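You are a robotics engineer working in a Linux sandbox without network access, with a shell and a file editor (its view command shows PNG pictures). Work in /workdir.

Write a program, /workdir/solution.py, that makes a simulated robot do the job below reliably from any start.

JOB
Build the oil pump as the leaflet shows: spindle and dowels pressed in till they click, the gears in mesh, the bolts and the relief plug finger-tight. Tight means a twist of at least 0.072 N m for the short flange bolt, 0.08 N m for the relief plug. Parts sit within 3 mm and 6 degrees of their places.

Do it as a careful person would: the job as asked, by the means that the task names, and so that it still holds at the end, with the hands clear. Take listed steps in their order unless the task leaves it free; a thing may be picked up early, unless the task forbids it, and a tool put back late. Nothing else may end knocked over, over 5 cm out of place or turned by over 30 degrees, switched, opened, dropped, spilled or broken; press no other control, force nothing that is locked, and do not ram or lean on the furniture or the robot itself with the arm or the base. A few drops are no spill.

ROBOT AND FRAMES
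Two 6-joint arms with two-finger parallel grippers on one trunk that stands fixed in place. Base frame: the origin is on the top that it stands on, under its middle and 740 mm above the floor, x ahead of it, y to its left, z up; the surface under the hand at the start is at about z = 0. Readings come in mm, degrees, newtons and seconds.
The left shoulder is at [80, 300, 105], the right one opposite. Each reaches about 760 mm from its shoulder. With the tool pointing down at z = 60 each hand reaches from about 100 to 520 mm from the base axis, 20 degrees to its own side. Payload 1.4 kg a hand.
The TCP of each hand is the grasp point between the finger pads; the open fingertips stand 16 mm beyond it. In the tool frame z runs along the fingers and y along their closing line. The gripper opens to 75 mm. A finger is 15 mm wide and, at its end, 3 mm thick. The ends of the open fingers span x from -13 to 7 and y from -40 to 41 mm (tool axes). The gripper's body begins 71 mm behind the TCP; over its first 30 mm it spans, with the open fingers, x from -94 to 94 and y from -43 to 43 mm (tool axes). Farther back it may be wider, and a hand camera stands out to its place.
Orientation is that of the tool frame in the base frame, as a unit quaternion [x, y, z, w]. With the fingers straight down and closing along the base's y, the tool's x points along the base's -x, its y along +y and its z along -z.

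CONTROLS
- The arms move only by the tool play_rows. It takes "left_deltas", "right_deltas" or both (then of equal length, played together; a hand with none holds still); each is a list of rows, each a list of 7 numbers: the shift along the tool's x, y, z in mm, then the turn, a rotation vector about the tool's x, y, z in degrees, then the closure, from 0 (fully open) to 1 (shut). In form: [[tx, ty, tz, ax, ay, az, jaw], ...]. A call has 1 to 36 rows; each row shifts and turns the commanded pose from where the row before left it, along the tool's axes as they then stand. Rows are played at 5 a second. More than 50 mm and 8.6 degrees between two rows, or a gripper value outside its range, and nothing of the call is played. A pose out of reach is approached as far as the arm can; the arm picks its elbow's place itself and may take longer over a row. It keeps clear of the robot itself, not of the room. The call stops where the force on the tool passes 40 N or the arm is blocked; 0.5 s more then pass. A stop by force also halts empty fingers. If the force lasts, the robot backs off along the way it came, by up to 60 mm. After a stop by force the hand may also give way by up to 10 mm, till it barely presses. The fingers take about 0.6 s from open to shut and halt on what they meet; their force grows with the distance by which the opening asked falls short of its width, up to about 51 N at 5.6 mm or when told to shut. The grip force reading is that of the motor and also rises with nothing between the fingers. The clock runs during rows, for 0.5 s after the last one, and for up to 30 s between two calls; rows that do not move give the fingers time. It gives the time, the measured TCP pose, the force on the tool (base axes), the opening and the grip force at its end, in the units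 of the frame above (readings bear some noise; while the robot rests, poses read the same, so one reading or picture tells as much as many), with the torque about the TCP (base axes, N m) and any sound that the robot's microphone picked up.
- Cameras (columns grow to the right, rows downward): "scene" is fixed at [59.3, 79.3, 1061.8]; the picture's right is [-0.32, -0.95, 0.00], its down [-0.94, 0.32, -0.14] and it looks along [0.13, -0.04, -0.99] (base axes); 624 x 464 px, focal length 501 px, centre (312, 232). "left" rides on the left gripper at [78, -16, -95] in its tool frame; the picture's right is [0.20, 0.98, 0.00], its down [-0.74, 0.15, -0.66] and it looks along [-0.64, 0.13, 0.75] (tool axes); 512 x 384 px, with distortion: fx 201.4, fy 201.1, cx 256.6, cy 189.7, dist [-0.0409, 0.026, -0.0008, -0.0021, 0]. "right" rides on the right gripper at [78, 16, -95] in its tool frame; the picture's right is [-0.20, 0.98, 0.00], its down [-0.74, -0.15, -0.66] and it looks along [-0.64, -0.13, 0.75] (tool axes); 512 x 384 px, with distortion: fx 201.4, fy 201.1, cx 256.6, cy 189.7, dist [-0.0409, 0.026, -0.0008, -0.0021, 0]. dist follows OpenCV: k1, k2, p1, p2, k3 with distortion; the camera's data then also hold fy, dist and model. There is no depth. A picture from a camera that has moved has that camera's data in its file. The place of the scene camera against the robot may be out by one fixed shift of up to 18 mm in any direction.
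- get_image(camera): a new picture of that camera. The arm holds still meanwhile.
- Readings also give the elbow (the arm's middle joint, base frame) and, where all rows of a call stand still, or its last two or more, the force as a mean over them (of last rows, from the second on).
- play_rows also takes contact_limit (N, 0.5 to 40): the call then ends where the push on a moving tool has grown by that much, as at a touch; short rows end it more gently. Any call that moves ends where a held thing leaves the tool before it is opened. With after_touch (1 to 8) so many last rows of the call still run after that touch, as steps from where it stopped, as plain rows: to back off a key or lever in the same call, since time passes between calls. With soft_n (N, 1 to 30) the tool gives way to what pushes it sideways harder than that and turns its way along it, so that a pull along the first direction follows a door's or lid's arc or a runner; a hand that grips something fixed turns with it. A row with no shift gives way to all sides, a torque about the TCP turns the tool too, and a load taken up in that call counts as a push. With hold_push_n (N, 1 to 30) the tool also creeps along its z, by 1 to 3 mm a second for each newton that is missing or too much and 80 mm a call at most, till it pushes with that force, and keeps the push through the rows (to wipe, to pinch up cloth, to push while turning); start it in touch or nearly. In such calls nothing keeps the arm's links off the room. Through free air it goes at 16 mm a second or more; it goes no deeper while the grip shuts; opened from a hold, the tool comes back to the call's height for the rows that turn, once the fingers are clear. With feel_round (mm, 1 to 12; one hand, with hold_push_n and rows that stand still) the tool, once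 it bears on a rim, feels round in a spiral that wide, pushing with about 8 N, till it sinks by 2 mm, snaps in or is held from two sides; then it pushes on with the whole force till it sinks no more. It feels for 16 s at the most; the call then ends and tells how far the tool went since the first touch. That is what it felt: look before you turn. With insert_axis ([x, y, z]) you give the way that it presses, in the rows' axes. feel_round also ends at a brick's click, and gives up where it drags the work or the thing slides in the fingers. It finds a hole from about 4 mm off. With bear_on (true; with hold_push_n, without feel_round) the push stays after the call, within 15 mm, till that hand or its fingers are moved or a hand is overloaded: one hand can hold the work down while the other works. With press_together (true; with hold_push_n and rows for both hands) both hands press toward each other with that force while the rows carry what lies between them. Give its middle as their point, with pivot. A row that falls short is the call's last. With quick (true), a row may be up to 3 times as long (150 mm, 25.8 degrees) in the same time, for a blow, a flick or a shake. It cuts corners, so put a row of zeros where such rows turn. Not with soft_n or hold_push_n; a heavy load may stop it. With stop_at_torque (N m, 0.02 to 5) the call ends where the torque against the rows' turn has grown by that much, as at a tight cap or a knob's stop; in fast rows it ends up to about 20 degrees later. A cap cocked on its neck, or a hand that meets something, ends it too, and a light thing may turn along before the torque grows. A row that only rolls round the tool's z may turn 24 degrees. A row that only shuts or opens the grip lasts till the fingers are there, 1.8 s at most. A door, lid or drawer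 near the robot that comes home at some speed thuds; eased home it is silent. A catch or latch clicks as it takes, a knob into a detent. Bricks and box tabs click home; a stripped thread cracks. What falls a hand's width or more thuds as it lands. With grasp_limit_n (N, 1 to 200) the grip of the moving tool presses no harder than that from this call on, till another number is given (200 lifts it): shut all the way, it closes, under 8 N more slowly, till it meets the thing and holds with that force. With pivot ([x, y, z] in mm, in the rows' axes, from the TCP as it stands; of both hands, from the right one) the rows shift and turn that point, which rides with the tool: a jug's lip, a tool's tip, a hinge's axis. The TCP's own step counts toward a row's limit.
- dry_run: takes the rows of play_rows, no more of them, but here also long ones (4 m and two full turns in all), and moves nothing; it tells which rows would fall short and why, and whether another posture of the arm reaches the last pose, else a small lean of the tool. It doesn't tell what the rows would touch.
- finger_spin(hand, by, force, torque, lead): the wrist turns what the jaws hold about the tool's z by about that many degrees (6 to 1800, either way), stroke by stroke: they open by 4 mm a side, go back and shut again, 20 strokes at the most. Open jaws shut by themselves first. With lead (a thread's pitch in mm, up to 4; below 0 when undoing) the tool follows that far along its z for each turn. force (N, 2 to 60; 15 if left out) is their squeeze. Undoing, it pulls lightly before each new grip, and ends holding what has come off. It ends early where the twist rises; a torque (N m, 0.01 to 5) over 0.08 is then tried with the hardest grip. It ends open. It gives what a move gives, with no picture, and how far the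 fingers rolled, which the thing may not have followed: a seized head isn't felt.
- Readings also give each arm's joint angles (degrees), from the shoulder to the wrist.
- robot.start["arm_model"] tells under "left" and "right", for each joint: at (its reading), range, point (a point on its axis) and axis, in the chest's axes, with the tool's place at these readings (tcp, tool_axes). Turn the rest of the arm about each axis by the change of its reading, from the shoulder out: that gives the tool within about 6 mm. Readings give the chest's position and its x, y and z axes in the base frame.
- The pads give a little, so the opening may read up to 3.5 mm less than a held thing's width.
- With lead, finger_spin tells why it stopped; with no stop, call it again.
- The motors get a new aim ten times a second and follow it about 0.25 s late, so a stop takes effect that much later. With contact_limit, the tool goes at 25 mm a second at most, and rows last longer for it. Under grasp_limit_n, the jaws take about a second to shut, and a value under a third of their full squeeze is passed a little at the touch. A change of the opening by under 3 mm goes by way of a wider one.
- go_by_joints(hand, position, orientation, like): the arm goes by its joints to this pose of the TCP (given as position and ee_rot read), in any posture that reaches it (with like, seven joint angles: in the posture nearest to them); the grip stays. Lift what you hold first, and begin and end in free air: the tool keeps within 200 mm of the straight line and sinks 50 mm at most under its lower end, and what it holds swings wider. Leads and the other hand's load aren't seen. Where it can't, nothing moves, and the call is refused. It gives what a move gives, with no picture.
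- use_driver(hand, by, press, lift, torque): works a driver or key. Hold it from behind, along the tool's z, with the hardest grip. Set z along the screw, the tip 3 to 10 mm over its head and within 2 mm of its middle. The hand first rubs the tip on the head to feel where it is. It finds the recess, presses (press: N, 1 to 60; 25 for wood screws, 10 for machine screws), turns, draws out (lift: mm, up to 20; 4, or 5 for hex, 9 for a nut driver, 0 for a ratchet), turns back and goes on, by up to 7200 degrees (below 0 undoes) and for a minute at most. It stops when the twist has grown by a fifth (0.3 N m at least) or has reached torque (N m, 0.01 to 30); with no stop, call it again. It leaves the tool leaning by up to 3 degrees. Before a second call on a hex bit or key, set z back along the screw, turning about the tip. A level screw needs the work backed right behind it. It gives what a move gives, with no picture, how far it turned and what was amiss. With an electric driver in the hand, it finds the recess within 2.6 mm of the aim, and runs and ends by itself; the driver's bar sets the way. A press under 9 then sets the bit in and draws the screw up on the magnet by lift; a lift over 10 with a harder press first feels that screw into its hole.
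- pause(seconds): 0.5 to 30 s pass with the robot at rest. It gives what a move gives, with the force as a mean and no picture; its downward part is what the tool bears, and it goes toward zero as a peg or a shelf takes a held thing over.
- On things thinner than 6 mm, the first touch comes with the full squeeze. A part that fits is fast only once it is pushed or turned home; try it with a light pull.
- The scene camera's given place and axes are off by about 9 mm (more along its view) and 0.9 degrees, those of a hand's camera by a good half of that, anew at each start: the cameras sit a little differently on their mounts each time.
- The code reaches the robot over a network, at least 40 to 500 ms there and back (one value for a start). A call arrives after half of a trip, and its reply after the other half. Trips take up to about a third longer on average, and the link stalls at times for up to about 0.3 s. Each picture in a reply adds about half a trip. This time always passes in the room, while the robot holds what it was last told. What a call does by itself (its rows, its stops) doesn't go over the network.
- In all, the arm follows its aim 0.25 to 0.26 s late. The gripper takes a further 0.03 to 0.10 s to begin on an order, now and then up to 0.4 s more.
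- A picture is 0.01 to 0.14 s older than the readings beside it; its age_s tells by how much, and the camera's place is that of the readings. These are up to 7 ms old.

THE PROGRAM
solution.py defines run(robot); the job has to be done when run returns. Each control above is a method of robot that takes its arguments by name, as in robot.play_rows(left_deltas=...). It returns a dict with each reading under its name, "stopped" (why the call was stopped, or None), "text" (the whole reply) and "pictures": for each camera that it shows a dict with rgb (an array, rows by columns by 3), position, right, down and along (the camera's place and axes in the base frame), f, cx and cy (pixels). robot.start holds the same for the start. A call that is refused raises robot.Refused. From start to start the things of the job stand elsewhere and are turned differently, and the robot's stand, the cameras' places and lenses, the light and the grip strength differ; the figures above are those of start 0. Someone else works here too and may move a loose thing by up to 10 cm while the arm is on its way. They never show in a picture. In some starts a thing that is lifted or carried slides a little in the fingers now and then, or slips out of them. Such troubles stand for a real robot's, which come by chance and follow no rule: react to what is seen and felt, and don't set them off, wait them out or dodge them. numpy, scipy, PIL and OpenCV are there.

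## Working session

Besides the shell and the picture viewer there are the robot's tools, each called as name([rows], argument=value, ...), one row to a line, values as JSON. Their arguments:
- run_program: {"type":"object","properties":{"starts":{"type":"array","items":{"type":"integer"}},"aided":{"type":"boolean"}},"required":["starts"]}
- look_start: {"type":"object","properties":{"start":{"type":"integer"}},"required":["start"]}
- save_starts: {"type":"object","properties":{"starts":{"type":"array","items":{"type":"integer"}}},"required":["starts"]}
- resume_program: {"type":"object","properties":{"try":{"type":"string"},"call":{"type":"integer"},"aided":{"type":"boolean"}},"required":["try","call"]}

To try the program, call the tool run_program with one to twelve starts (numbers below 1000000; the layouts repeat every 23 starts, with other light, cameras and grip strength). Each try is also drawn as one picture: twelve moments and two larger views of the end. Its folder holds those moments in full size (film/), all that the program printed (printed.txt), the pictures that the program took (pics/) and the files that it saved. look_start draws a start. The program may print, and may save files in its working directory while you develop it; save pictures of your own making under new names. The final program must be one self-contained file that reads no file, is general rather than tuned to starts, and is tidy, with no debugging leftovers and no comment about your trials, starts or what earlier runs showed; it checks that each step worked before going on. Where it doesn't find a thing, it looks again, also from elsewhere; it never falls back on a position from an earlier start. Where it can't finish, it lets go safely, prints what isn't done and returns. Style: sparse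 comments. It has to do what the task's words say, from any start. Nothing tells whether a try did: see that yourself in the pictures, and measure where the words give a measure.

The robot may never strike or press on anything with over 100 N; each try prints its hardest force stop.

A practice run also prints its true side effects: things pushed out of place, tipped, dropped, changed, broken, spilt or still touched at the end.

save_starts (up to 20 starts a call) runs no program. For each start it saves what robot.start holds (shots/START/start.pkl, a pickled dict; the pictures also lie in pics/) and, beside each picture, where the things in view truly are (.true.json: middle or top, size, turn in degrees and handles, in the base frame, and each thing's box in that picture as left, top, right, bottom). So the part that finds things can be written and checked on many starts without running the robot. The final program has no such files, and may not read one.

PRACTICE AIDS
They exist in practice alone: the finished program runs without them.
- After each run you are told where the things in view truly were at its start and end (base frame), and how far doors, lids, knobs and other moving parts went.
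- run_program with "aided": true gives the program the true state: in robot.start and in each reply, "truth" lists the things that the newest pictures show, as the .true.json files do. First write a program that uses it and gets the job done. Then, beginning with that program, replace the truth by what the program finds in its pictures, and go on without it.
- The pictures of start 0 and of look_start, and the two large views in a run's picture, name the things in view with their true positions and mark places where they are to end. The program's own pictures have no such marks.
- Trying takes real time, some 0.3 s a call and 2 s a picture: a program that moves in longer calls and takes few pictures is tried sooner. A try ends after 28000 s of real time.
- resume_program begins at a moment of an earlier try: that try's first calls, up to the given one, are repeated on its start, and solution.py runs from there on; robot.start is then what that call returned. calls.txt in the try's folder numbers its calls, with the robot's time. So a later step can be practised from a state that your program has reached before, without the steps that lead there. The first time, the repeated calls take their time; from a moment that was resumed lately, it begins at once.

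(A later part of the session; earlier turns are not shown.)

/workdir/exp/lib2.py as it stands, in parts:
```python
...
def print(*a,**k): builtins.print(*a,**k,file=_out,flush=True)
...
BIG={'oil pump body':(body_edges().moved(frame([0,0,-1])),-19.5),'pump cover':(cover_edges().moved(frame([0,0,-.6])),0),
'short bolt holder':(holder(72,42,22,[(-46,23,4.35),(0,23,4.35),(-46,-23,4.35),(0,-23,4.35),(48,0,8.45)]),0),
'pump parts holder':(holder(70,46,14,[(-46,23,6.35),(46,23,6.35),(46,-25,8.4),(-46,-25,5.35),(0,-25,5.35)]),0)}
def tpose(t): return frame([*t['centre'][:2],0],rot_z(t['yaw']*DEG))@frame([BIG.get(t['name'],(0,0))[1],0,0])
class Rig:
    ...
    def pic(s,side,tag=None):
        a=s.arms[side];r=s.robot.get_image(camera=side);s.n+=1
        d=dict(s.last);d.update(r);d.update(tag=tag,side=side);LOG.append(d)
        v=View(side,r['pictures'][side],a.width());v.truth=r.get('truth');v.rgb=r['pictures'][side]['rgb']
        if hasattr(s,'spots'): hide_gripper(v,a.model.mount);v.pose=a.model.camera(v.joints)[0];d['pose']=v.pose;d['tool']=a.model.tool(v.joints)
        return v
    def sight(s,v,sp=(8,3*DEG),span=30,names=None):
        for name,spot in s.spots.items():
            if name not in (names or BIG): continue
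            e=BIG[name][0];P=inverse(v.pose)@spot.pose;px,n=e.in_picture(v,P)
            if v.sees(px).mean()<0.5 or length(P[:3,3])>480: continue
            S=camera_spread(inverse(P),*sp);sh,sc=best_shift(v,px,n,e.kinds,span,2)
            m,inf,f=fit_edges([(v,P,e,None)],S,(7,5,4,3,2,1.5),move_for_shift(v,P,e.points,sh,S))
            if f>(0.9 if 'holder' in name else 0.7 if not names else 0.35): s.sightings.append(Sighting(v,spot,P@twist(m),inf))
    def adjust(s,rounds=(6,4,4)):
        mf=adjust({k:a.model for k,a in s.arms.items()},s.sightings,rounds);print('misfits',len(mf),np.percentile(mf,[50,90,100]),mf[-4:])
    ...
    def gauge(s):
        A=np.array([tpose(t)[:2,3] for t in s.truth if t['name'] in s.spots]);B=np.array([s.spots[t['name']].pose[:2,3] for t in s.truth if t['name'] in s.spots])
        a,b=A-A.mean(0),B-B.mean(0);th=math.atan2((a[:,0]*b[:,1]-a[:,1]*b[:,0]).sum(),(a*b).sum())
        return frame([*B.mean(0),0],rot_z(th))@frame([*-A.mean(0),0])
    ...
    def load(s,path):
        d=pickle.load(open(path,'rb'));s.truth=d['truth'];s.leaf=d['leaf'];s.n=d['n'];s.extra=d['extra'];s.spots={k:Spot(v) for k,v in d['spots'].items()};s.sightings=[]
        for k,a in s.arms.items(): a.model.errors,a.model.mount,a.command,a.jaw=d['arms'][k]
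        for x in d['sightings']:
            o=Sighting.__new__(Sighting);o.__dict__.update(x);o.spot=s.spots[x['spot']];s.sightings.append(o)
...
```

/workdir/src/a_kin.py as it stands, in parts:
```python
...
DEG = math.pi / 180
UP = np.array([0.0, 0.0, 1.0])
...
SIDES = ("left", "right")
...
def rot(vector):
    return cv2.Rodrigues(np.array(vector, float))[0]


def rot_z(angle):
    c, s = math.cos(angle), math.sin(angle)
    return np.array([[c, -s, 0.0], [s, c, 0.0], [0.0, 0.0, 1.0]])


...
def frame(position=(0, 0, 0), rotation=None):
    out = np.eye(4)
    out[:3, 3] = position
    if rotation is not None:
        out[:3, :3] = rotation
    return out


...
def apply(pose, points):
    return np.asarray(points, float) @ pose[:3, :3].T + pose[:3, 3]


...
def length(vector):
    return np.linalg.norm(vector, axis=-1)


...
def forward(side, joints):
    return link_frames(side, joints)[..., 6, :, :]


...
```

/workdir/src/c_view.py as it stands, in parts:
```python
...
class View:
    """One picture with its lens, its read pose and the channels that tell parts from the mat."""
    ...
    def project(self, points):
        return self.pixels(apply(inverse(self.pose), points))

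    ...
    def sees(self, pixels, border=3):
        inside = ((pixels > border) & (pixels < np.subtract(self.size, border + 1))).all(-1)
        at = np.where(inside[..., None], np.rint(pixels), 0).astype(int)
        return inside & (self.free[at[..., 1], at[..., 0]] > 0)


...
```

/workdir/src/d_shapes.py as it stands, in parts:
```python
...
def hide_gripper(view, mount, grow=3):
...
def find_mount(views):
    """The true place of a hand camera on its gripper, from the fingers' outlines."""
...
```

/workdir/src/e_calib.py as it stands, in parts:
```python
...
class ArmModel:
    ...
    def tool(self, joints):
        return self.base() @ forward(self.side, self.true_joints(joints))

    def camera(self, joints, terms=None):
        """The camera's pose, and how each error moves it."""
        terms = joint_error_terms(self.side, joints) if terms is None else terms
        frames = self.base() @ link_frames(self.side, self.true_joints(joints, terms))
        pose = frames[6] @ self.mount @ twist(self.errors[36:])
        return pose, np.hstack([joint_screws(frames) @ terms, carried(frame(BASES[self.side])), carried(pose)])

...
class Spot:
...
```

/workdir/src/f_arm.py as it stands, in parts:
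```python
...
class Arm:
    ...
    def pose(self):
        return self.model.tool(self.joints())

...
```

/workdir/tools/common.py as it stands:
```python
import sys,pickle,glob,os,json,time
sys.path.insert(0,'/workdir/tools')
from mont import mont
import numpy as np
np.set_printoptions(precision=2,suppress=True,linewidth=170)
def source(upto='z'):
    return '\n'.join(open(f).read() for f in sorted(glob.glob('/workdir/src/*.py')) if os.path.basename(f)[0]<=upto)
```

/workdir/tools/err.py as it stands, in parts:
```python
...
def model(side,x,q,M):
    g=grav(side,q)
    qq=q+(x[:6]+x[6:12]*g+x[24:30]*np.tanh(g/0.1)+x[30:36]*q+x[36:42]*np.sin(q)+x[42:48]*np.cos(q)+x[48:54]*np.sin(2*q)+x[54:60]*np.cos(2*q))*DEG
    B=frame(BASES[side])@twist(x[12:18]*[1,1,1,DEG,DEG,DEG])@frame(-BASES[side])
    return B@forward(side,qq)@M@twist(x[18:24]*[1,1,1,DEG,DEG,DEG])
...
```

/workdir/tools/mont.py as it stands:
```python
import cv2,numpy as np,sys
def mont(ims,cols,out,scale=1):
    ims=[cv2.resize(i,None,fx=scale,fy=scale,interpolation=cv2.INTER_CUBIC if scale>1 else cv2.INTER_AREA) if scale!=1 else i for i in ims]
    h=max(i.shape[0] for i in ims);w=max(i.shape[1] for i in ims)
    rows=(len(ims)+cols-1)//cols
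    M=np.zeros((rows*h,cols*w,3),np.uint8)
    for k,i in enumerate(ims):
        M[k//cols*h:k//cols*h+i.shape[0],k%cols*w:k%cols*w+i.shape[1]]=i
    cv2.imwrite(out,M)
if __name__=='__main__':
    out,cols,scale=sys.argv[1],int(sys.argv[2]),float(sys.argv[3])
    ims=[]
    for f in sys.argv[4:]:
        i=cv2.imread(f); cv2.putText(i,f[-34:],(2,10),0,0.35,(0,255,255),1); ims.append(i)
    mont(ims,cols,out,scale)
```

View /workdir/v/a.png

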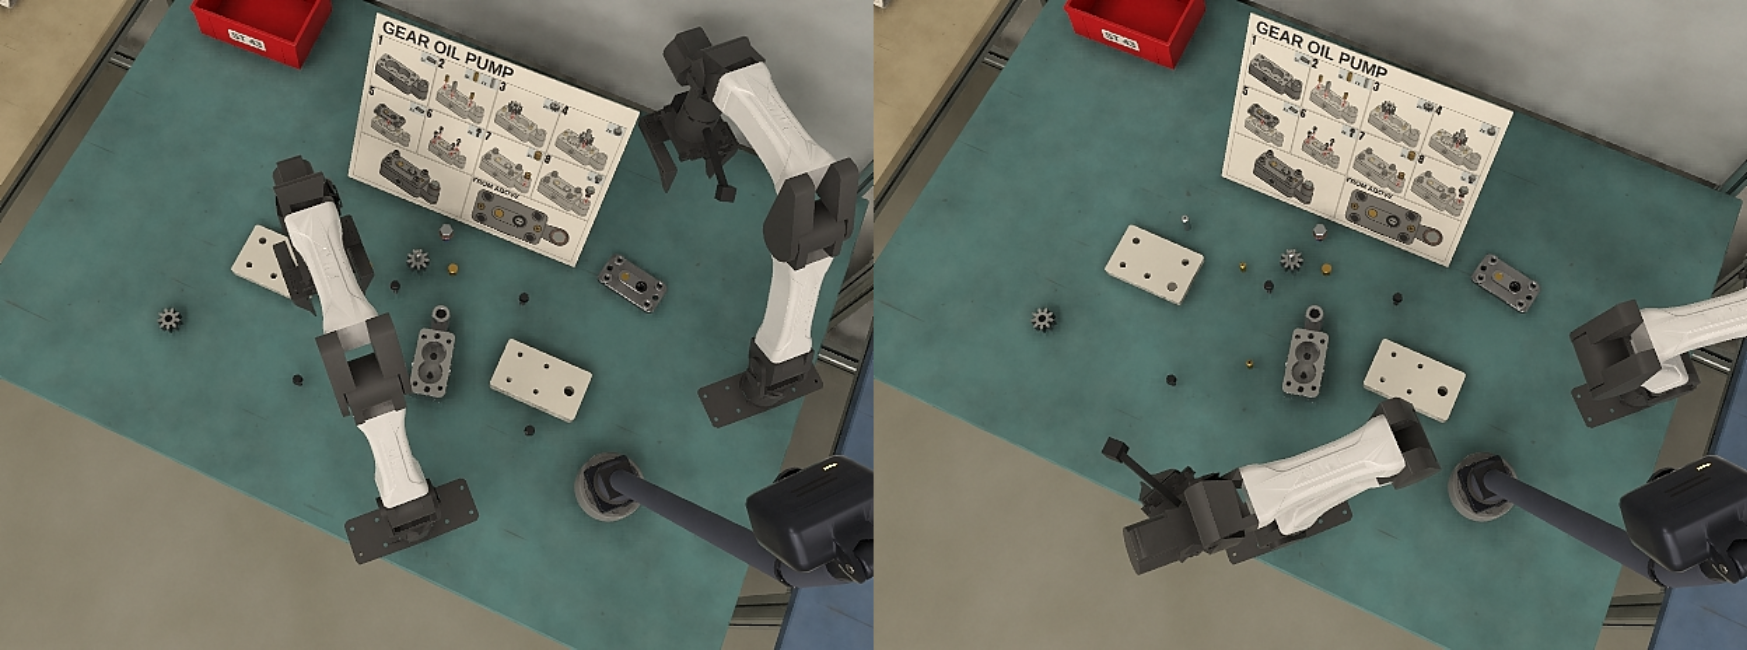

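View /workdir/runs/020_start39/film.png

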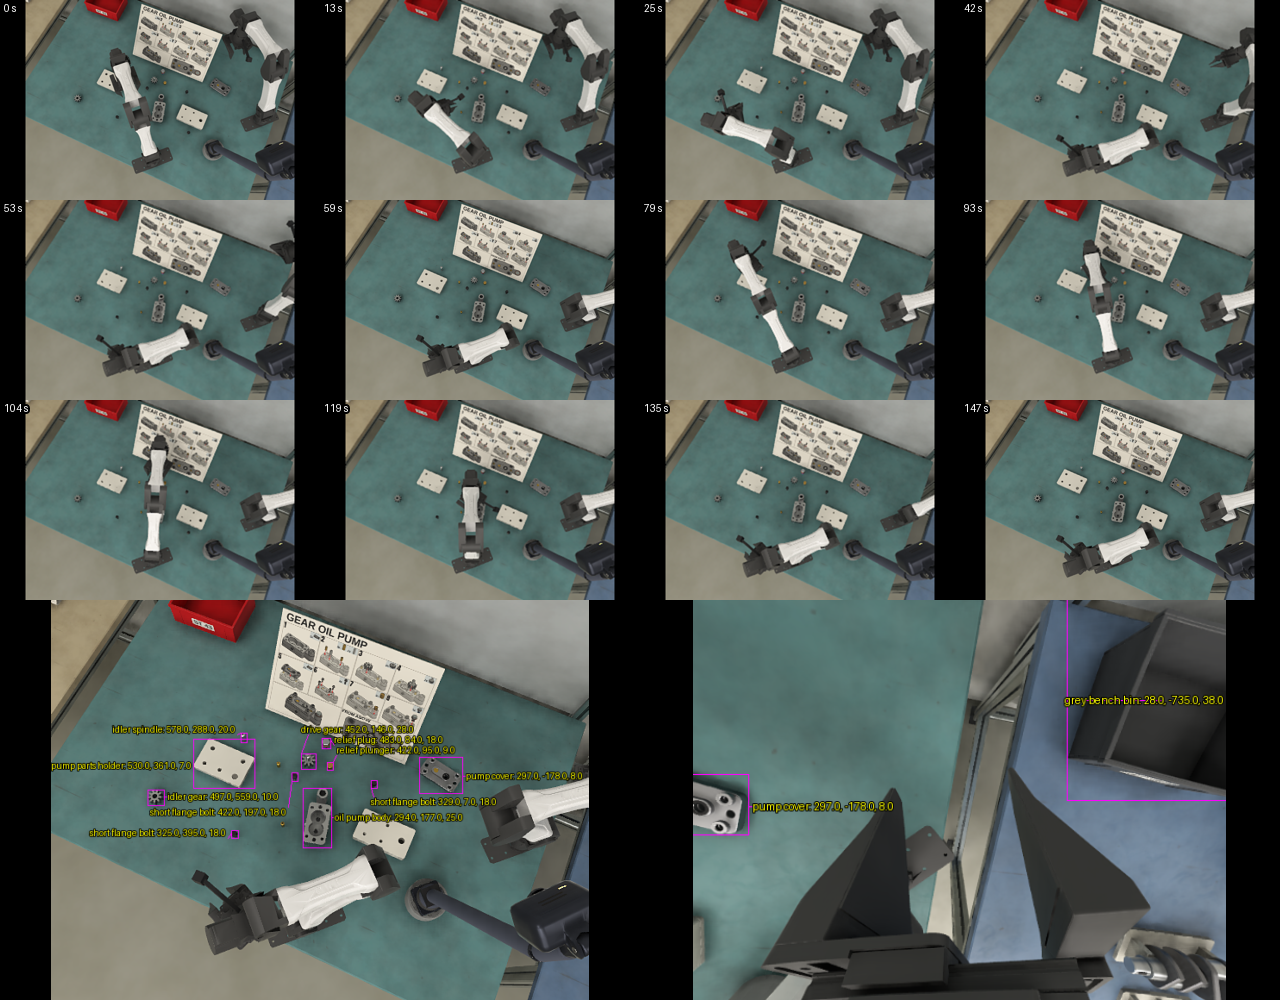

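```bash
cd /workdir && ls runs/020_start39/film; cat > tools/t1.py <<'E'
from common import *
L=pickle.load(open('/workdir/layouts.pkl','rb'))
for k in range(23):
    d={t['name']:t for t in L[k]}
    h=d.get('pump parts holder');b=d.get('short bolt holder');l=d['leaflet'];o=d['oil pump body']
    print(k,'holders',h and (h['centre'][:2],h['yaw']),b and (b['centre'][:2],b['yaw']),'leaf',l['centre'][:2],l['yaw'],'body',o['centre'][:2],o['yaw'])
E
cd tools; python t1.py
```

```text
00_0s.png
01_13s.png
02_25s.png
03_42s.png
04_53s.png
05_59s.png
06_79s.png
07_93s.png
08_104s.png
09_119s.png
10_135s.png
11_147s.png
0 holders ([270.0, 280.0], -90.0) ([265.0, -190.0], -90.0) leaf [581.0, 59.0] -87.0 body [286.0, 61.0] 56.0
1 holders ([220.0, 130.0], -90.0) ([215.0, -340.0], -90.0) leaf [528.0, -75.0] -94.0 body [197.0, -135.0] 177.0
2 holders ([270.0, 480.0], -90.0) ([265.0, 10.0], -90.0) leaf [605.0, 238.0] -87.0 body [376.0, 202.0] 118.0
3 holders ([270.0, 480.0], -90.0) ([265.0, 10.0], -90.0) leaf [619.0, 146.0] -95.0 body [333.0, 272.0] -96.0
4 holders ([270.0, 80.0], -90.0) ([265.0, -390.0], -90.0) leaf [620.0, -155.0] -90.0 body [297.0, -167.0] -96.0
5 holders ([270.0, 280.0], -90.0) ([265.0, -190.0], -90.0) leaf [621.0, -53.0] -77.0 body [236.0, 33.0] 92.0
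6 holders ([270.0, 180.0], -90.0) ([265.0, -290.0], -90.0) leaf [587.0, -99.0] -90.0 body [153.0, -89.0] -110.0
7 holders ([270.0, 130.0], -90.0) ([265.0, -340.0], -90.0) leaf [604.0, -57.0] -97.0 body [361.0, -79.0] 25.0
8 holders ([220.0, 130.0], -90.0) ([215.0, -340.0], -90.0) leaf [578.0, -117.0] -77.0 body [263.0, -104.0] 127.0
9 holders ([270.0, 380.0], -90.0) ([265.0, -90.0], -90.0) leaf [625.0, 85.0] -80.0 body [233.0, 122.0] 0.0
10 holders ([270.0, 280.0], -90.0) ([265.0, -190.0], -90.0) leaf [609.0, 87.0] -95.0 body [281.0, -3.0] -149.0
11 holders ([220.0, 330.0], -90.0) ([215.0, -140.0], -90.0) leaf [580.0, 162.0] -88.0 body [319.0, 165.0] -91.0
12 holders ([270.0, 180.0], -90.0) ([265.0, -290.0], -90.0) leaf [627.0, -72.0] -79.0 body [347.0, -142.0] 23.0
13 holders ([270.0, 380.0], -90.0) ([265.0, -90.0], -90.0) leaf [616.0, 54.0] -100.0 body [115.0, 76.0] -89.0
14 holders ([270.0, 380.0], -90.0) ([265.0, -90.0], -90.0) leaf [539.0, 242.0] -93.0 body [232.0, 103.0] -4.0
15 holders ([270.0, 380.0], -90.0) ([265.0, -90.0], -90.0) leaf [612.0, 89.0] -101.0 body [368.0, 199.0] -2.0
16 holders ([530.0, 361.0], -135.0) ([194.0, 32.0], -135.0) leaf [572.0, -15.0] -134.0 body [294.0, 177.0] -31.0
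17 holders ([270.0, 130.0], -90.0) ([265.0, -340.0], -90.0) leaf [618.0, -66.0] -85.0 body [359.0, -33.0] 44.0
18 holders ([270.0, 230.0], -90.0) ([265.0, -240.0], -90.0) leaf [580.0, 6.0] -90.0 body [155.0, -2.0] 74.0
19 holders ([270.0, 80.0], -90.0) ([265.0, -390.0], -90.0) leaf [634.0, -208.0] -88.0 body [127.0, -73.0] -57.0
20 holders ([270.0, 180.0], -90.0) ([265.0, -290.0], -90.0) leaf [598.0, -31.0] -96.0 body [368.0, -82.0] -60.0
21 holders ([270.0, 230.0], -90.0) ([265.0, -240.0], -90.0) leaf [620.0, -42.0] -80.0 body [333.0, 39.0] -153.0
22 holders ([220.0, 130.0], -90.0) ([215.0, -340.0], -90.0) leaf [550.0, -183.0] -88.0 body [207.0, -172.0] 115.0
```

```bash
cd /workdir
cat > tools/data.py <<'E'
from common import *
RUNS={int(p.split('start')[1]):p for p in glob.glob('/workdir/runs/019_*')+glob.glob('/workdir/runs/020_*')}
def load(s): return pickle.load(open(RUNS[s]+'/log.pkl','rb'))
E
cat > tools/prep.py <<'E'
from data import *
exec(source('f'))
os.chdir('/tmp');exec(open('/workdir/exp/lib2.py').read())
out={}
for s in sorted(RUNS)[int(sys.argv[1])::2]:
    st,log=load(s)
    class Rb: start=st
    R=Rig(Rb);R.truth=list(st['truth']);views=[]
    for d in log:
        v=View(d['side'],d['pictures'][d['side']],d.get(d['side']+'_gripper_width',0));v.truth=d['truth'];views.append(v)
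    for side in SIDES: R.arms[side].model.mount,f=find_mount([v for v in views[:16] if v.camera==side])
    R.spots={t['name']:Spot(tpose(t)) for t in R.truth if t['name'] in BIG};R.sightings=[]
    for v in views[:16]:
        M=R.arms[v.camera].model.mount;hide_gripper(v,M);v.pose=forward(v.camera,v.joints)@M;R.sight(v)
    R.adjust((1000,100,20,6,4,4))
    out[s]=dict(mount={k:a.model.mount for k,a in R.arms.items()},errors={k:a.model.errors for k,a in R.arms.items()},gauge=R.gauge(),spots={k:v.pose for k,v in R.spots.items()})
pickle.dump(out,open(f'/workdir/prep{sys.argv[1]}.pkl','wb'))
E
cd tools; export OMP_NUM_THREADS=1 OPENBLAS_NUM_THREADS=1; time (python prep.py 0 & python prep.py 1; wait)
cat >> data.py <<'E'
PREP={**pickle.load(open('/workdir/prep0.pkl','rb')),**pickle.load(open('/workdir/prep1.pkl','rb'))}
KIND={'oil pump body':'body','pump cover':'cover','idler gear':'idler','drive gear':'drive','relief plunger':'plunger','idler spindle':'spindle','dowel':'dowel','short flange bolt':'bolt','relief plug':'plug','short bolt holder':'bolt holder','pump parts holder':'parts holder','leaflet':'leaflet'}
def views_of(s,G,only=None):
    st,log=load(s);P=PREP[s];out=[];models={}
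    for k in G['SIDES']:
        m=models[k]=G['ArmModel'](k);m.mount=P['mount'][k];m.errors=P['errors'][k]
    for i,d in enumerate(log):
        if d['side']=='scene' or (only and not only(d)): continue
        v=G['View'](d['side'],d['pictures'][d['side']],d[d['side']+'_gripper_width']);m=models[d['side']]
        G['hide_gripper'](v,m.mount);v.pose=m.camera(v.joints)[0];v.tool=m.tool(v.joints);v.tag=d['tag'];v.rgb=d['pictures'][d['side']]['rgb'];v.i=i
        v.truth=[(KIND[t['name']],P['gauge']@G['frame']([*t['centre'][:2],0],G['rot_z'](t['yaw']*G['DEG'])),t) for t in d['truth'] if t['name'] in KIND]
        out.append(v)
    return out
E
cat > t1.py <<'E'
from data import *
exec(source('f'))
H=dict(idler=20,drive=56,plunger=18,spindle=40,dowel=23,bolt=36,plug=36)
rows={k:[] for k in H}
rng=np.random.default_rng(1)
for s in (23,26,29,32,35,38,41,44):
    got={k:[] for k in H}
    for v in views_of(s,globals(),lambda d:d['tag']=='survey'):
        for k,P,t in v.truth:
            if k in H:
                c=apply(P,[0,0,H[k]/2]);px=v.project(c);d=length(c-v.pose[:3,3])
                if v.sees(px,20) and d<450: got[k].append(cv2.resize(cv2.getRectSubPix(v.rgb,(56,56),tuple(map(float,np.rint(px)+.5)))[...,::-1],None,fx=2,fy=2,interpolation=cv2.INTER_CUBIC))
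    for k in H: rows[k]+=[got[k][i] for i in rng.choice(len(got[k]),2)]
mont(sum(rows.values(),[]),16,'/workdir/v/a.png')
E
python t1.py
```

```text
real	0m24.493s
user	0m43.851s
sys	0m1.110s
```

View /workdir/v/a.png

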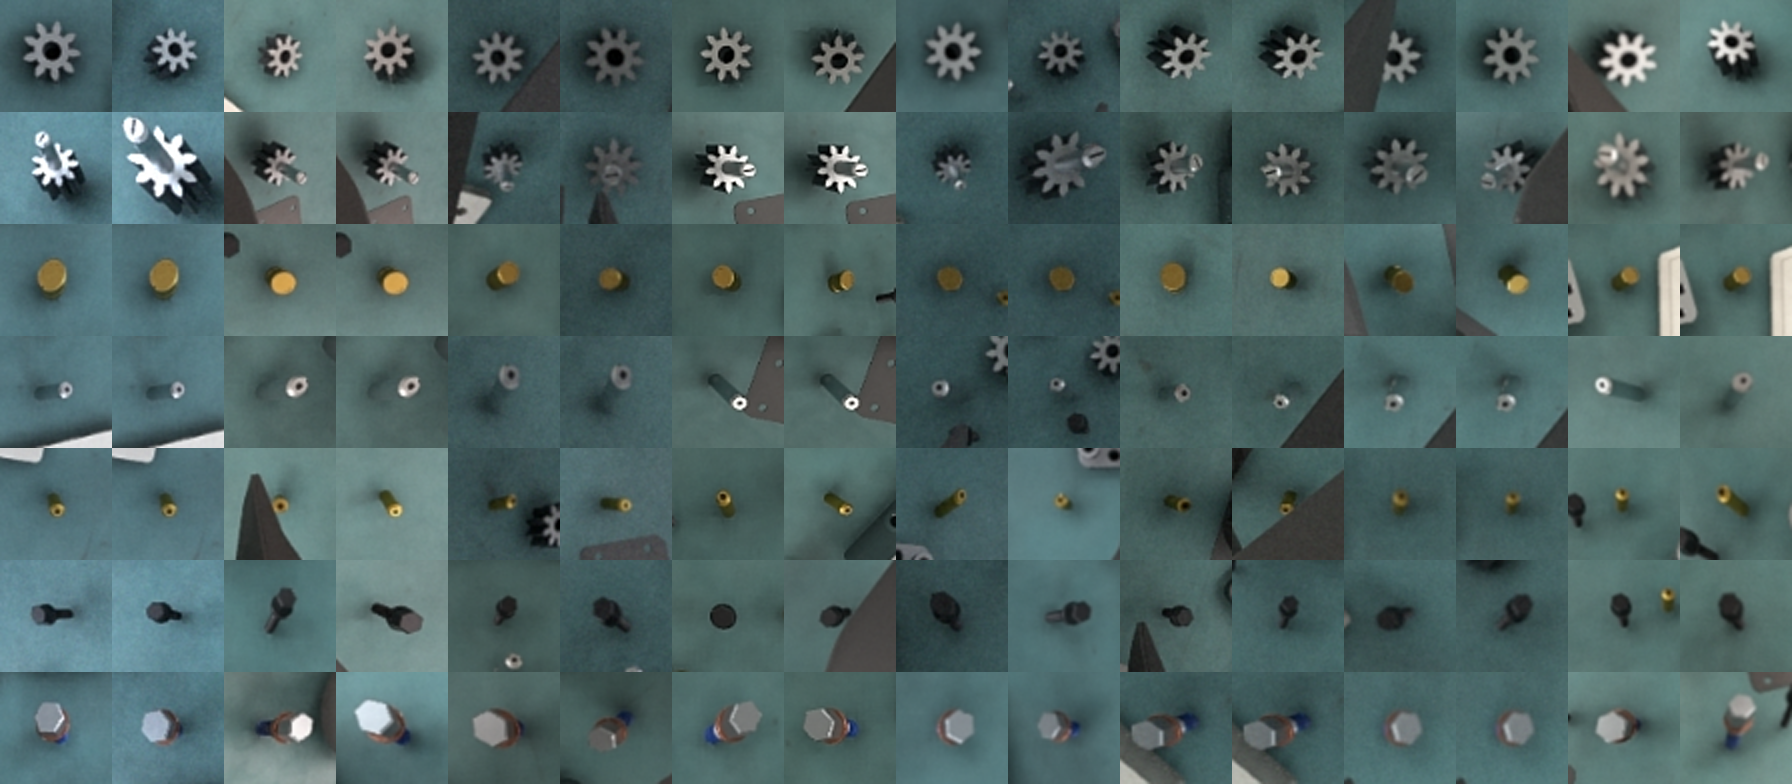

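```bash
cd /workdir/tools && cat > t1.py <<'E'
from data import *
exec(source('f'))
H=dict(idler=20,drive=56,plunger=18,spindle=40,dowel=23,bolt=36,plug=36)
rows={k:[] for k in H};near={k:[] for k in H}
for s in (28,33,23,26,29,32,35,38):
    for v in views_of(s,globals(),lambda d:d['tag'] not in('survey','park')):
        k0=KIND.get(v.tag.replace(' near',''))
        for k,P,t in v.truth:
            if k in H and k==k0 and (length(P[:2,3]-v.tool[:2,3])<15 or t['tilt']>20):
                c=apply(P,[0,0,t['centre'][2]]);px=v.project(c);n=96 if 'near' in v.tag else 64
                (near if 'near' in v.tag else rows)[k].append(cv2.resize(cv2.getRectSubPix(v.rgb,(n,n),tuple(map(float,np.rint(px)+.5)))[...,::-1],(192,192),interpolation=cv2.INTER_CUBIC))
mont(sum([rows[k][:6]+near[k][:4] for k in H],[]),10,'/workdir/v/a.png')
E
python t1.py
```

```text
(no output)
```

View /workdir/v/a.png

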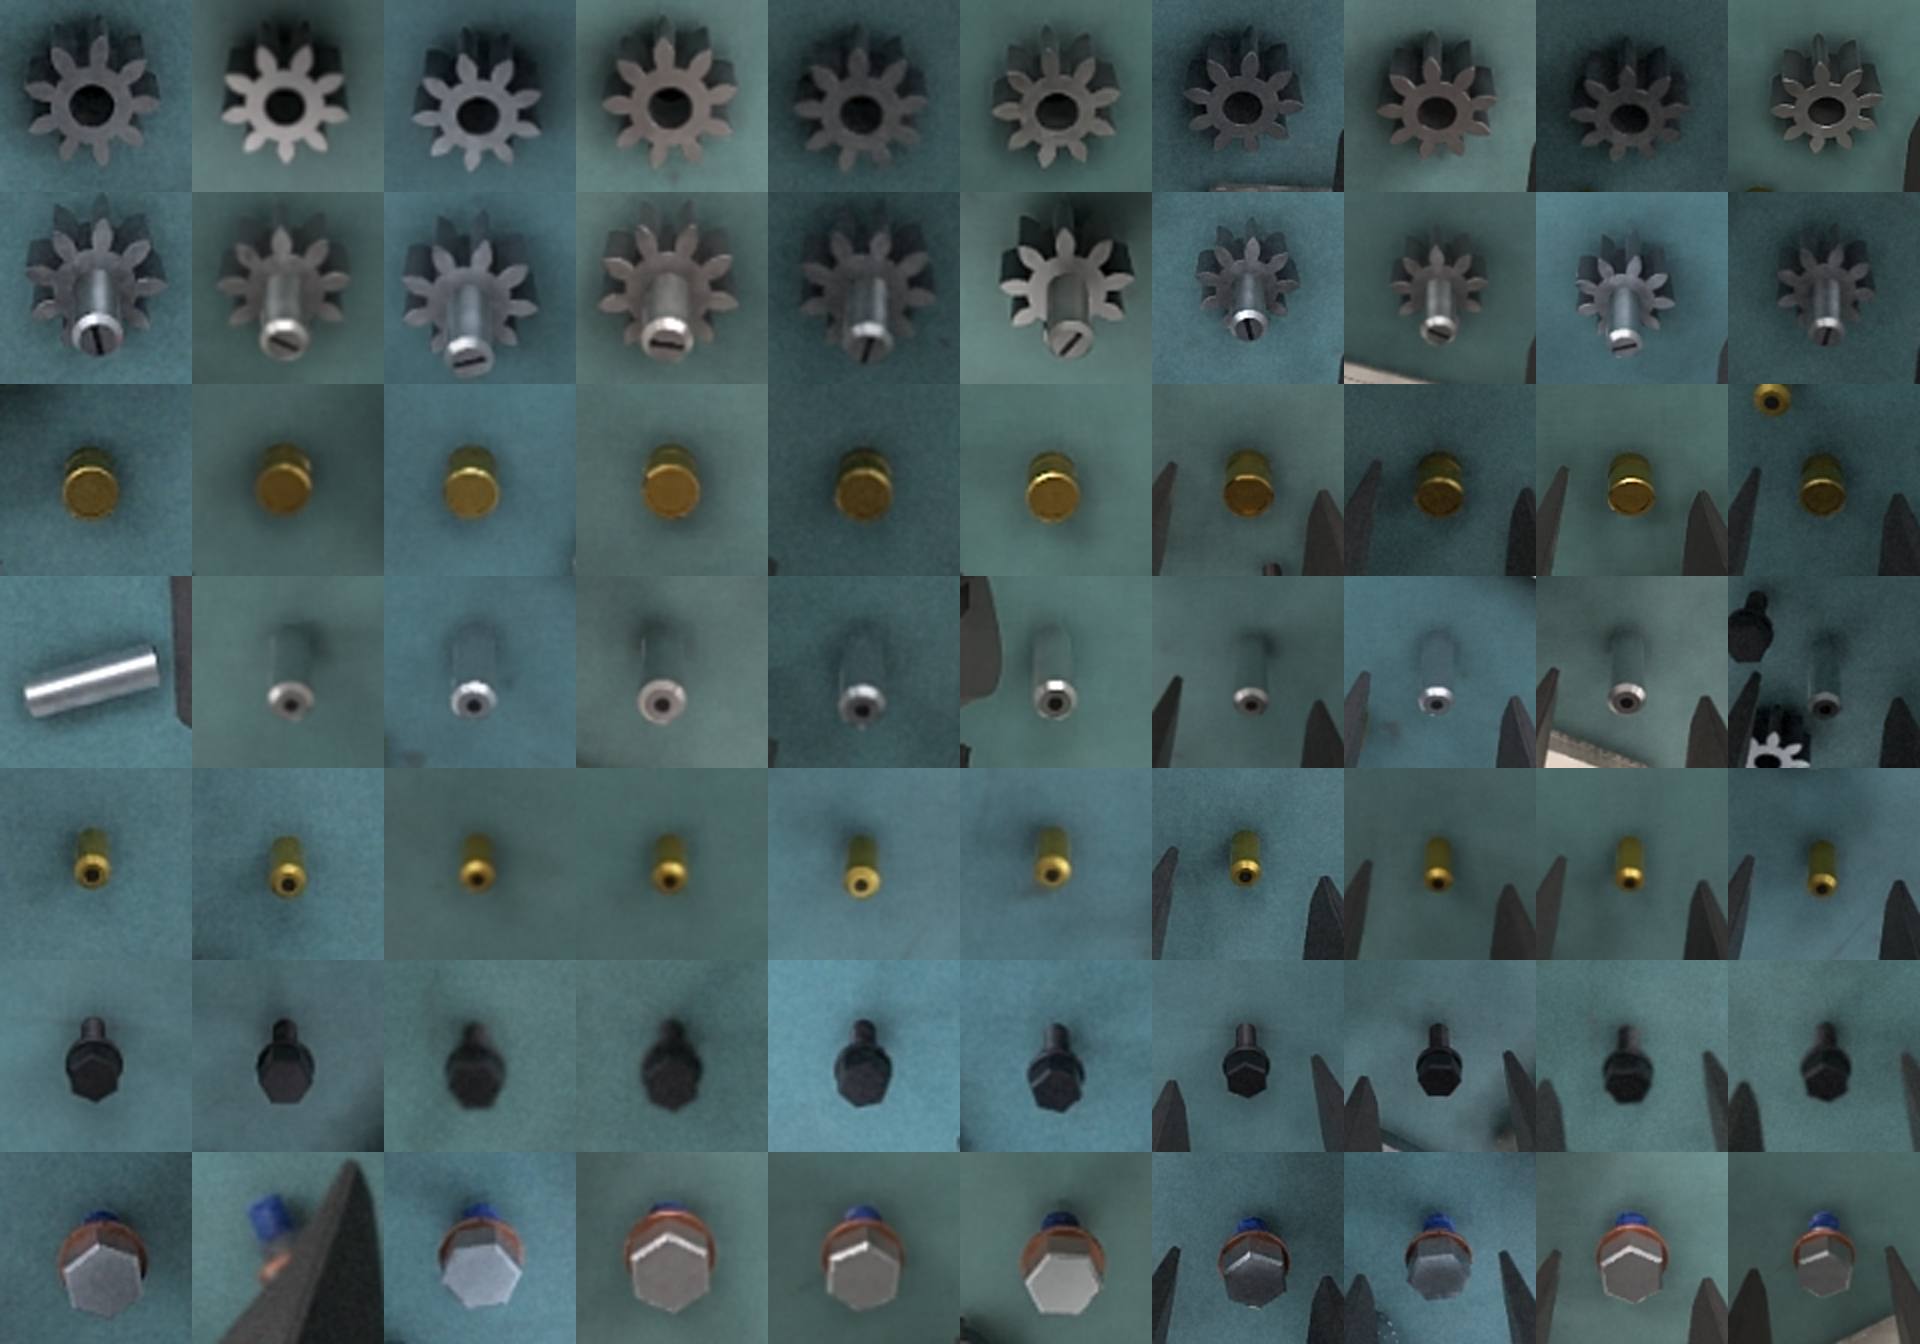

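```bash
cd /workdir && cat > src/g_parts.py <<'E'


# ------------------------------------------------------------- small parts

MAT, STEEL, BLACK, GOLD, BLUE, COPPER, FLANK, MIRROR = range(8)


def circle(radius):
    angles = np.arange(0, 360, 20) * DEG
    return radius * np.column_stack([np.cos(angles), np.sin(angles)])


def hexagon(flats):
    angles = np.arange(30, 360, 60) * DEG
    return flats / math.sqrt(3) * np.column_stack([np.cos(angles), np.sin(angles)])


def gear_outline():
    half = np.array([[11.0, -2.0, 0], [15.3, -2.5, 0], [19.2, -0.7, 0]])
    tooth = np.vstack([half, half[::-1] * [1, -1, 1]])
    return np.vstack([tooth @ rot_z(k * TOOTH).T for k in range(9)])[:, :2]


class Kind:
    """A sort of part: slices from its foot up, each with two heights, an outline and materials."""

    def __init__(self, name, count, slices, period=None, lying=None):
        self.name, self.count, self.slices, self.period, self.lying = name, count, slices, period, lying
        self.height = slices[-1][1]
        self.radius = max(length(outline).max() for _, _, outline, _, _ in slices)
        self.corners = np.vstack([np.column_stack([outline, np.full(len(outline), z)])
                                  for low, high, outline, _, _ in slices for z in (low, high)])

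    def middle(self, pose):
        return apply(pose, self.height / 2 * UP)

    def resting(self, place, yaw, upright=True):
        if upright:
            return frame(place, rot_z(yaw))
        tilt, rise = self.lying
        return frame(place + rise * UP, rot_z(yaw) @ rot([0, tilt * DEG, 0])) @ frame(-self.height / 2 * UP)

    def draw(self, labels, pixels, eye_height):
        ends = np.cumsum([2 * len(outline) for _, _, outline, _, _ in self.slices])[:-1]
        pieces = zip(self.slices, np.split(np.rint(np.clip(pixels, -3000, 3000) * 8).astype(np.int32), ends))
        for (low, high, _, side, face), rims in sorted(pieces, key=lambda piece: -abs(piece[0][0] + piece[0][1] - 2 * eye_height)):
            under, over = np.split(rims, 2)
            if side == FLANK:
                for share in np.linspace(0, 1, 9):
                    cv2.fillPoly(labels, [(under + share * (over - under)).astype(np.int32)], side, shift=3)
            else:
                cv2.fillConvexPoly(labels, cv2.convexHull(rims), side, shift=3)
            if not low < eye_height < high:
                cv2.fillPoly(labels, [over if eye_height > high else under], face, shift=3)


TOOTH, FLAT = 40 * DEG, 60 * DEG
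DOWEL = Kind("dowel", 2, [(0, 1.2, circle(3.8), GOLD, GOLD), (1.2, 21.8, circle(5), GOLD, GOLD),
                          (21.8, 23, circle(3.8), GOLD, GOLD)], lying=(90, 5))
SPINDLE = Kind("spindle", 1, [(0, 1.2, circle(4.6), MIRROR, MIRROR), (1.2, 38.3, circle(6), MIRROR, STEEL),
                              (38.3, 40, circle(4.4), STEEL, STEEL)], lying=(90, 6))
IDLER = Kind("idler gear", 1, [(0, 19.9, gear_outline(), FLANK, STEEL), (19.9, 20, circle(6.2), FLANK, FLANK)],
             TOOTH, (90, 18))
DRIVE = Kind("drive gear", 1, [(0, 10.3, circle(6), FLANK, STEEL), (10.3, 30.3, gear_outline(), FLANK, STEEL),
                               (30.3, 55.8, circle(6), MIRROR, STEEL), (55.8, 56.5, circle(5), STEEL, STEEL)],
             TOOTH, (90, 18))
BOLT = Kind("bolt", 4, [(0, 25, circle(4), BLACK, BLACK), (25, 27, circle(8.5), BLACK, BLACK),
                        (27, 36, hexagon(13), BLACK, BLACK)], FLAT, (80, 7))
PLUNGER = Kind("plunger", 1, [(0, 17.3, circle(8), GOLD, GOLD), (17.3, 18, circle(7), GOLD, GOLD)], lying=(90, 8))
PLUG = Kind("relief plug", 1, [(0, 15, circle(6), BLUE, BLUE), (15, 23, circle(8), MIRROR, STEEL),
                               (23, 24.5, circle(12), COPPER, COPPER), (24.5, 36.5, hexagon(19), STEEL, STEEL)],
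            FLAT, (76, 10.3))
KINDS = DOWEL, SPINDLE, IDLER, DRIVE, BOLT, PLUNGER, PLUG
E
cd tools; cat >> data.py <<'E'
def kinds(G): return {k:G[k.upper()] for k in('dowel','spindle','idler','drive','bolt','plunger','plug')}
E
cat > t1.py <<'E'
from data import *
exec(source('g'))
K=kinds(globals());data={};ims={k:[] for k in K}
for s in range(23,46):
    for v in views_of(s,globals(),lambda d:d['tag'] not in('park',)):
        for k,P,t in v.truth:
            if k not in K or t['tilt']>5: continue
            kd=K[k];px=v.project(apply(P,kd.corners));d=length(P[:3,3]-v.pose[:3,3])
            if not v.sees(px,10).all() or d>400: continue
            lo=np.floor(px.min(0)).astype(int)-8;hi=np.ceil(px.max(0)).astype(int)+8
            lab=np.zeros((hi-lo)[::-1]*4,np.uint8);kd.draw(lab,(px-lo+.5)*4-.5,v.pose[2,3])
            cu=v.cues[lo[1]:hi[1],lo[0]:hi[0]];fr=v.free[lo[1]:hi[1],lo[0]:hi[0]]>0
            for m in np.unique(lab):
                e=cv2.erode((lab==m).astype(np.uint8),np.ones((7,7) if m!=COPPER else (3,3)))[2::4,2::4]>0
                data.setdefault((k if m else '',m,v.tag=='survey'),[]).append(cu[e&fr])
            if KIND.get(v.tag.replace(' near',''))==k and length(P[:2,3]-v.tool[:2,3])<15 and len(ims[k])<10:
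                im=cv2.resize(v.rgb[lo[1]:hi[1],lo[0]:hi[0],::-1],None,fx=4,fy=4,interpolation=cv2.INTER_CUBIC)
                b=(lab!=np.roll(lab,1,0))|(lab!=np.roll(lab,1,1));im[b]=im[b]*.5+np.array([0,0,127]);ims[k].append(cv2.resize(im,(170,190),interpolation=cv2.INTER_AREA))
N='MAT STEEL BLACK GOLD BLUE COPPER FLANK MIRROR'.split()
for key in sorted(data,key=lambda k:(k[1],k[0],k[2])):
    x=np.vstack(data[key]);data[key]=x
    if len(x): print(N[key[1]],key[0],'far' if key[2] else 'near',len(x),*np.percentile(x,[3,25,50,75,97],axis=0).T)
pickle.dump(data,open('/tmp/cues.pkl','wb'))
mont(sum(ims.values(),[]),10,'/workdir/v/a.png')
E
python t1.py
```

```text
MAT  near 2083364 [-0.22 -0.01  0.08  0.17  0.47] [-0.12 -0.04  0.01  0.09  0.63] [-0.02 -0.01 -0.    0.01  0.03]
MAT  far 706753 [-0.14  0.01  0.09  0.18  0.42] [-0.13 -0.05  0.    0.07  0.24] [-0.01 -0.    0.    0.01  0.02]
STEEL drive near 43970 [-0.61 -0.22  0.02  0.23  0.69] [0.42 0.88 0.92 0.94 0.99] [-0.03 -0.01 -0.    0.    0.02]
STEEL drive far 8374 [-0.69 -0.29 -0.15 -0.03  0.18] [0.68 0.88 0.91 0.94 0.99] [-0.02 -0.01  0.    0.01  0.02]
STEEL idler near 56823 [-0.8  -0.37 -0.16  0.16  0.58] [0.65 0.91 0.94 0.96 1.01] [-0.03 -0.01  0.    0.01  0.03]
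STEEL idler far 7550 [-0.58 -0.34 -0.25 -0.13  0.1 ] [0.77 0.9  0.93 0.95 0.98] [-0.01  0.    0.01  0.02  0.03]
STEEL plug near 61804 [-0.68 -0.24  0.03  0.23  0.49] [0.48 0.82 0.86 0.92 1.91] [-0.03 -0.02 -0.01  0.    0.11]
STEEL plug far 12770 [-0.62 -0.39 -0.22 -0.1   0.43] [0.7  0.83 0.86 0.9  1.37] [-0.03 -0.02 -0.01 -0.    0.05]
STEEL spindle near 14783 [-0.95 -0.43 -0.19  0.12  0.8 ] [0.15 0.81 0.91 0.96 1.03] [-0.03 -0.01  0.    0.01  0.03]
STEEL spindle far 2892 [-0.67 -0.33 -0.19 -0.04  0.34] [0.56 0.81 0.88 0.92 0.99] [-0.01 -0.    0.    0.01  0.03]
BLACK bolt near 216955 [0.05 0.53 0.79 1.06 1.34] [0.1  0.45 0.73 0.93 1.03] [-0.06 -0.03 -0.02 -0.01  0.02]
BLACK bolt far 38831 [0.26 0.61 0.78 0.91 1.27] [0.13 0.4  0.66 0.87 1.  ] [-0.05 -0.03 -0.02 -0.01  0.01]
GOLD dowel near 61526 [-0.42  0.15  0.38  0.52  0.8 ] [0.26 0.78 0.99 1.34 1.6 ] [0.07 0.42 0.58 0.68 0.77]
GOLD dowel far 7925 [-0.35  0.05  0.31  0.57  0.81] [0.36 0.76 1.13 1.36 1.58] [0.19 0.38 0.48 0.57 0.7 ]
GOLD plunger near 56401 [-0.36  0.06  0.36  0.59  0.82] [0.2  0.81 1.24 1.65 1.77] [0.04 0.42 0.56 0.63 0.68]
GOLD plunger far 9064 [-0.3   0.02  0.12  0.4   0.89] [0.44 1.16 1.49 1.65 1.74] [0.2  0.44 0.53 0.61 0.66]
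BLUE plug near 6030 [0.08 0.28 0.45 0.63 0.94] [-0.74 -0.33 -0.11  0.05  0.39] [-0.62 -0.51 -0.41 -0.25 -0.03]
BLUE plug far 489 [0.19 0.41 0.63 0.8  1.03] [-0.5  -0.2  -0.03  0.13  0.77] [-0.56 -0.46 -0.38 -0.29 -0.16]
COPPER plug near 9952 [-0.3   0.06  0.23  0.4   0.77] [-0.04  0.78  1.31  1.74  2.22] [-0.43 -0.01  0.04  0.09  0.17]
COPPER plug far 1729 [-0.11  0.14  0.28  0.42  0.69] [0.73 1.14 1.37 1.58 1.94] [-0.15  0.02  0.05  0.07  0.11]
FLANK drive near 38806 [0.06 0.51 0.69 0.87 1.24] [0.05 0.3  0.46 0.62 0.92] [-0.05 -0.03 -0.02 -0.01  0.01]
FLANK drive far 4919 [0.19 0.63 0.86 1.04 1.32] [0.02 0.24 0.44 0.66 0.9 ] [-0.05 -0.03 -0.02 -0.01  0.01]
FLANK idler near 72433 [-0.14  0.61  0.84  1.08  1.49] [0.07 0.35 0.54 0.76 0.97] [-0.06 -0.03 -0.02 -0.01  0.02]
FLANK idler far 5955 [0.19 0.7  0.95 1.22 1.77] [0.06 0.41 0.66 0.86 0.97] [-0.05 -0.02 -0.01  0.01  0.03]
MIRROR drive near 22489 [-0.36 -0.07  0.08  0.2   0.4 ] [0.14 0.51 0.71 0.81 0.94] [-0.03 -0.02 -0.01 -0.    0.02]
MIRROR drive far 2991 [-0.3   0.01  0.16  0.26  0.44] [0.2  0.6  0.75 0.84 0.93] [-0.02 -0.01 -0.    0.    0.02]
MIRROR plug near 1244 [-0.38  0.09  0.39  0.6   0.91] [-0.33  0.23  0.54  0.75  0.95] [-0.53 -0.3  -0.15 -0.07 -0.01]
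MIRROR spindle near 35807 [-0.01  0.16  0.21  0.29  0.45] [-0.14 -0.    0.09  0.19  0.6 ] [-0.03 -0.01 -0.01 -0.    0.02]
MIRROR spindle far 4612 [0.13 0.26 0.33 0.41 0.57] [-0.16 -0.06  0.02  0.11  0.38] [-0.02 -0.01 -0.    0.    0.01]
```

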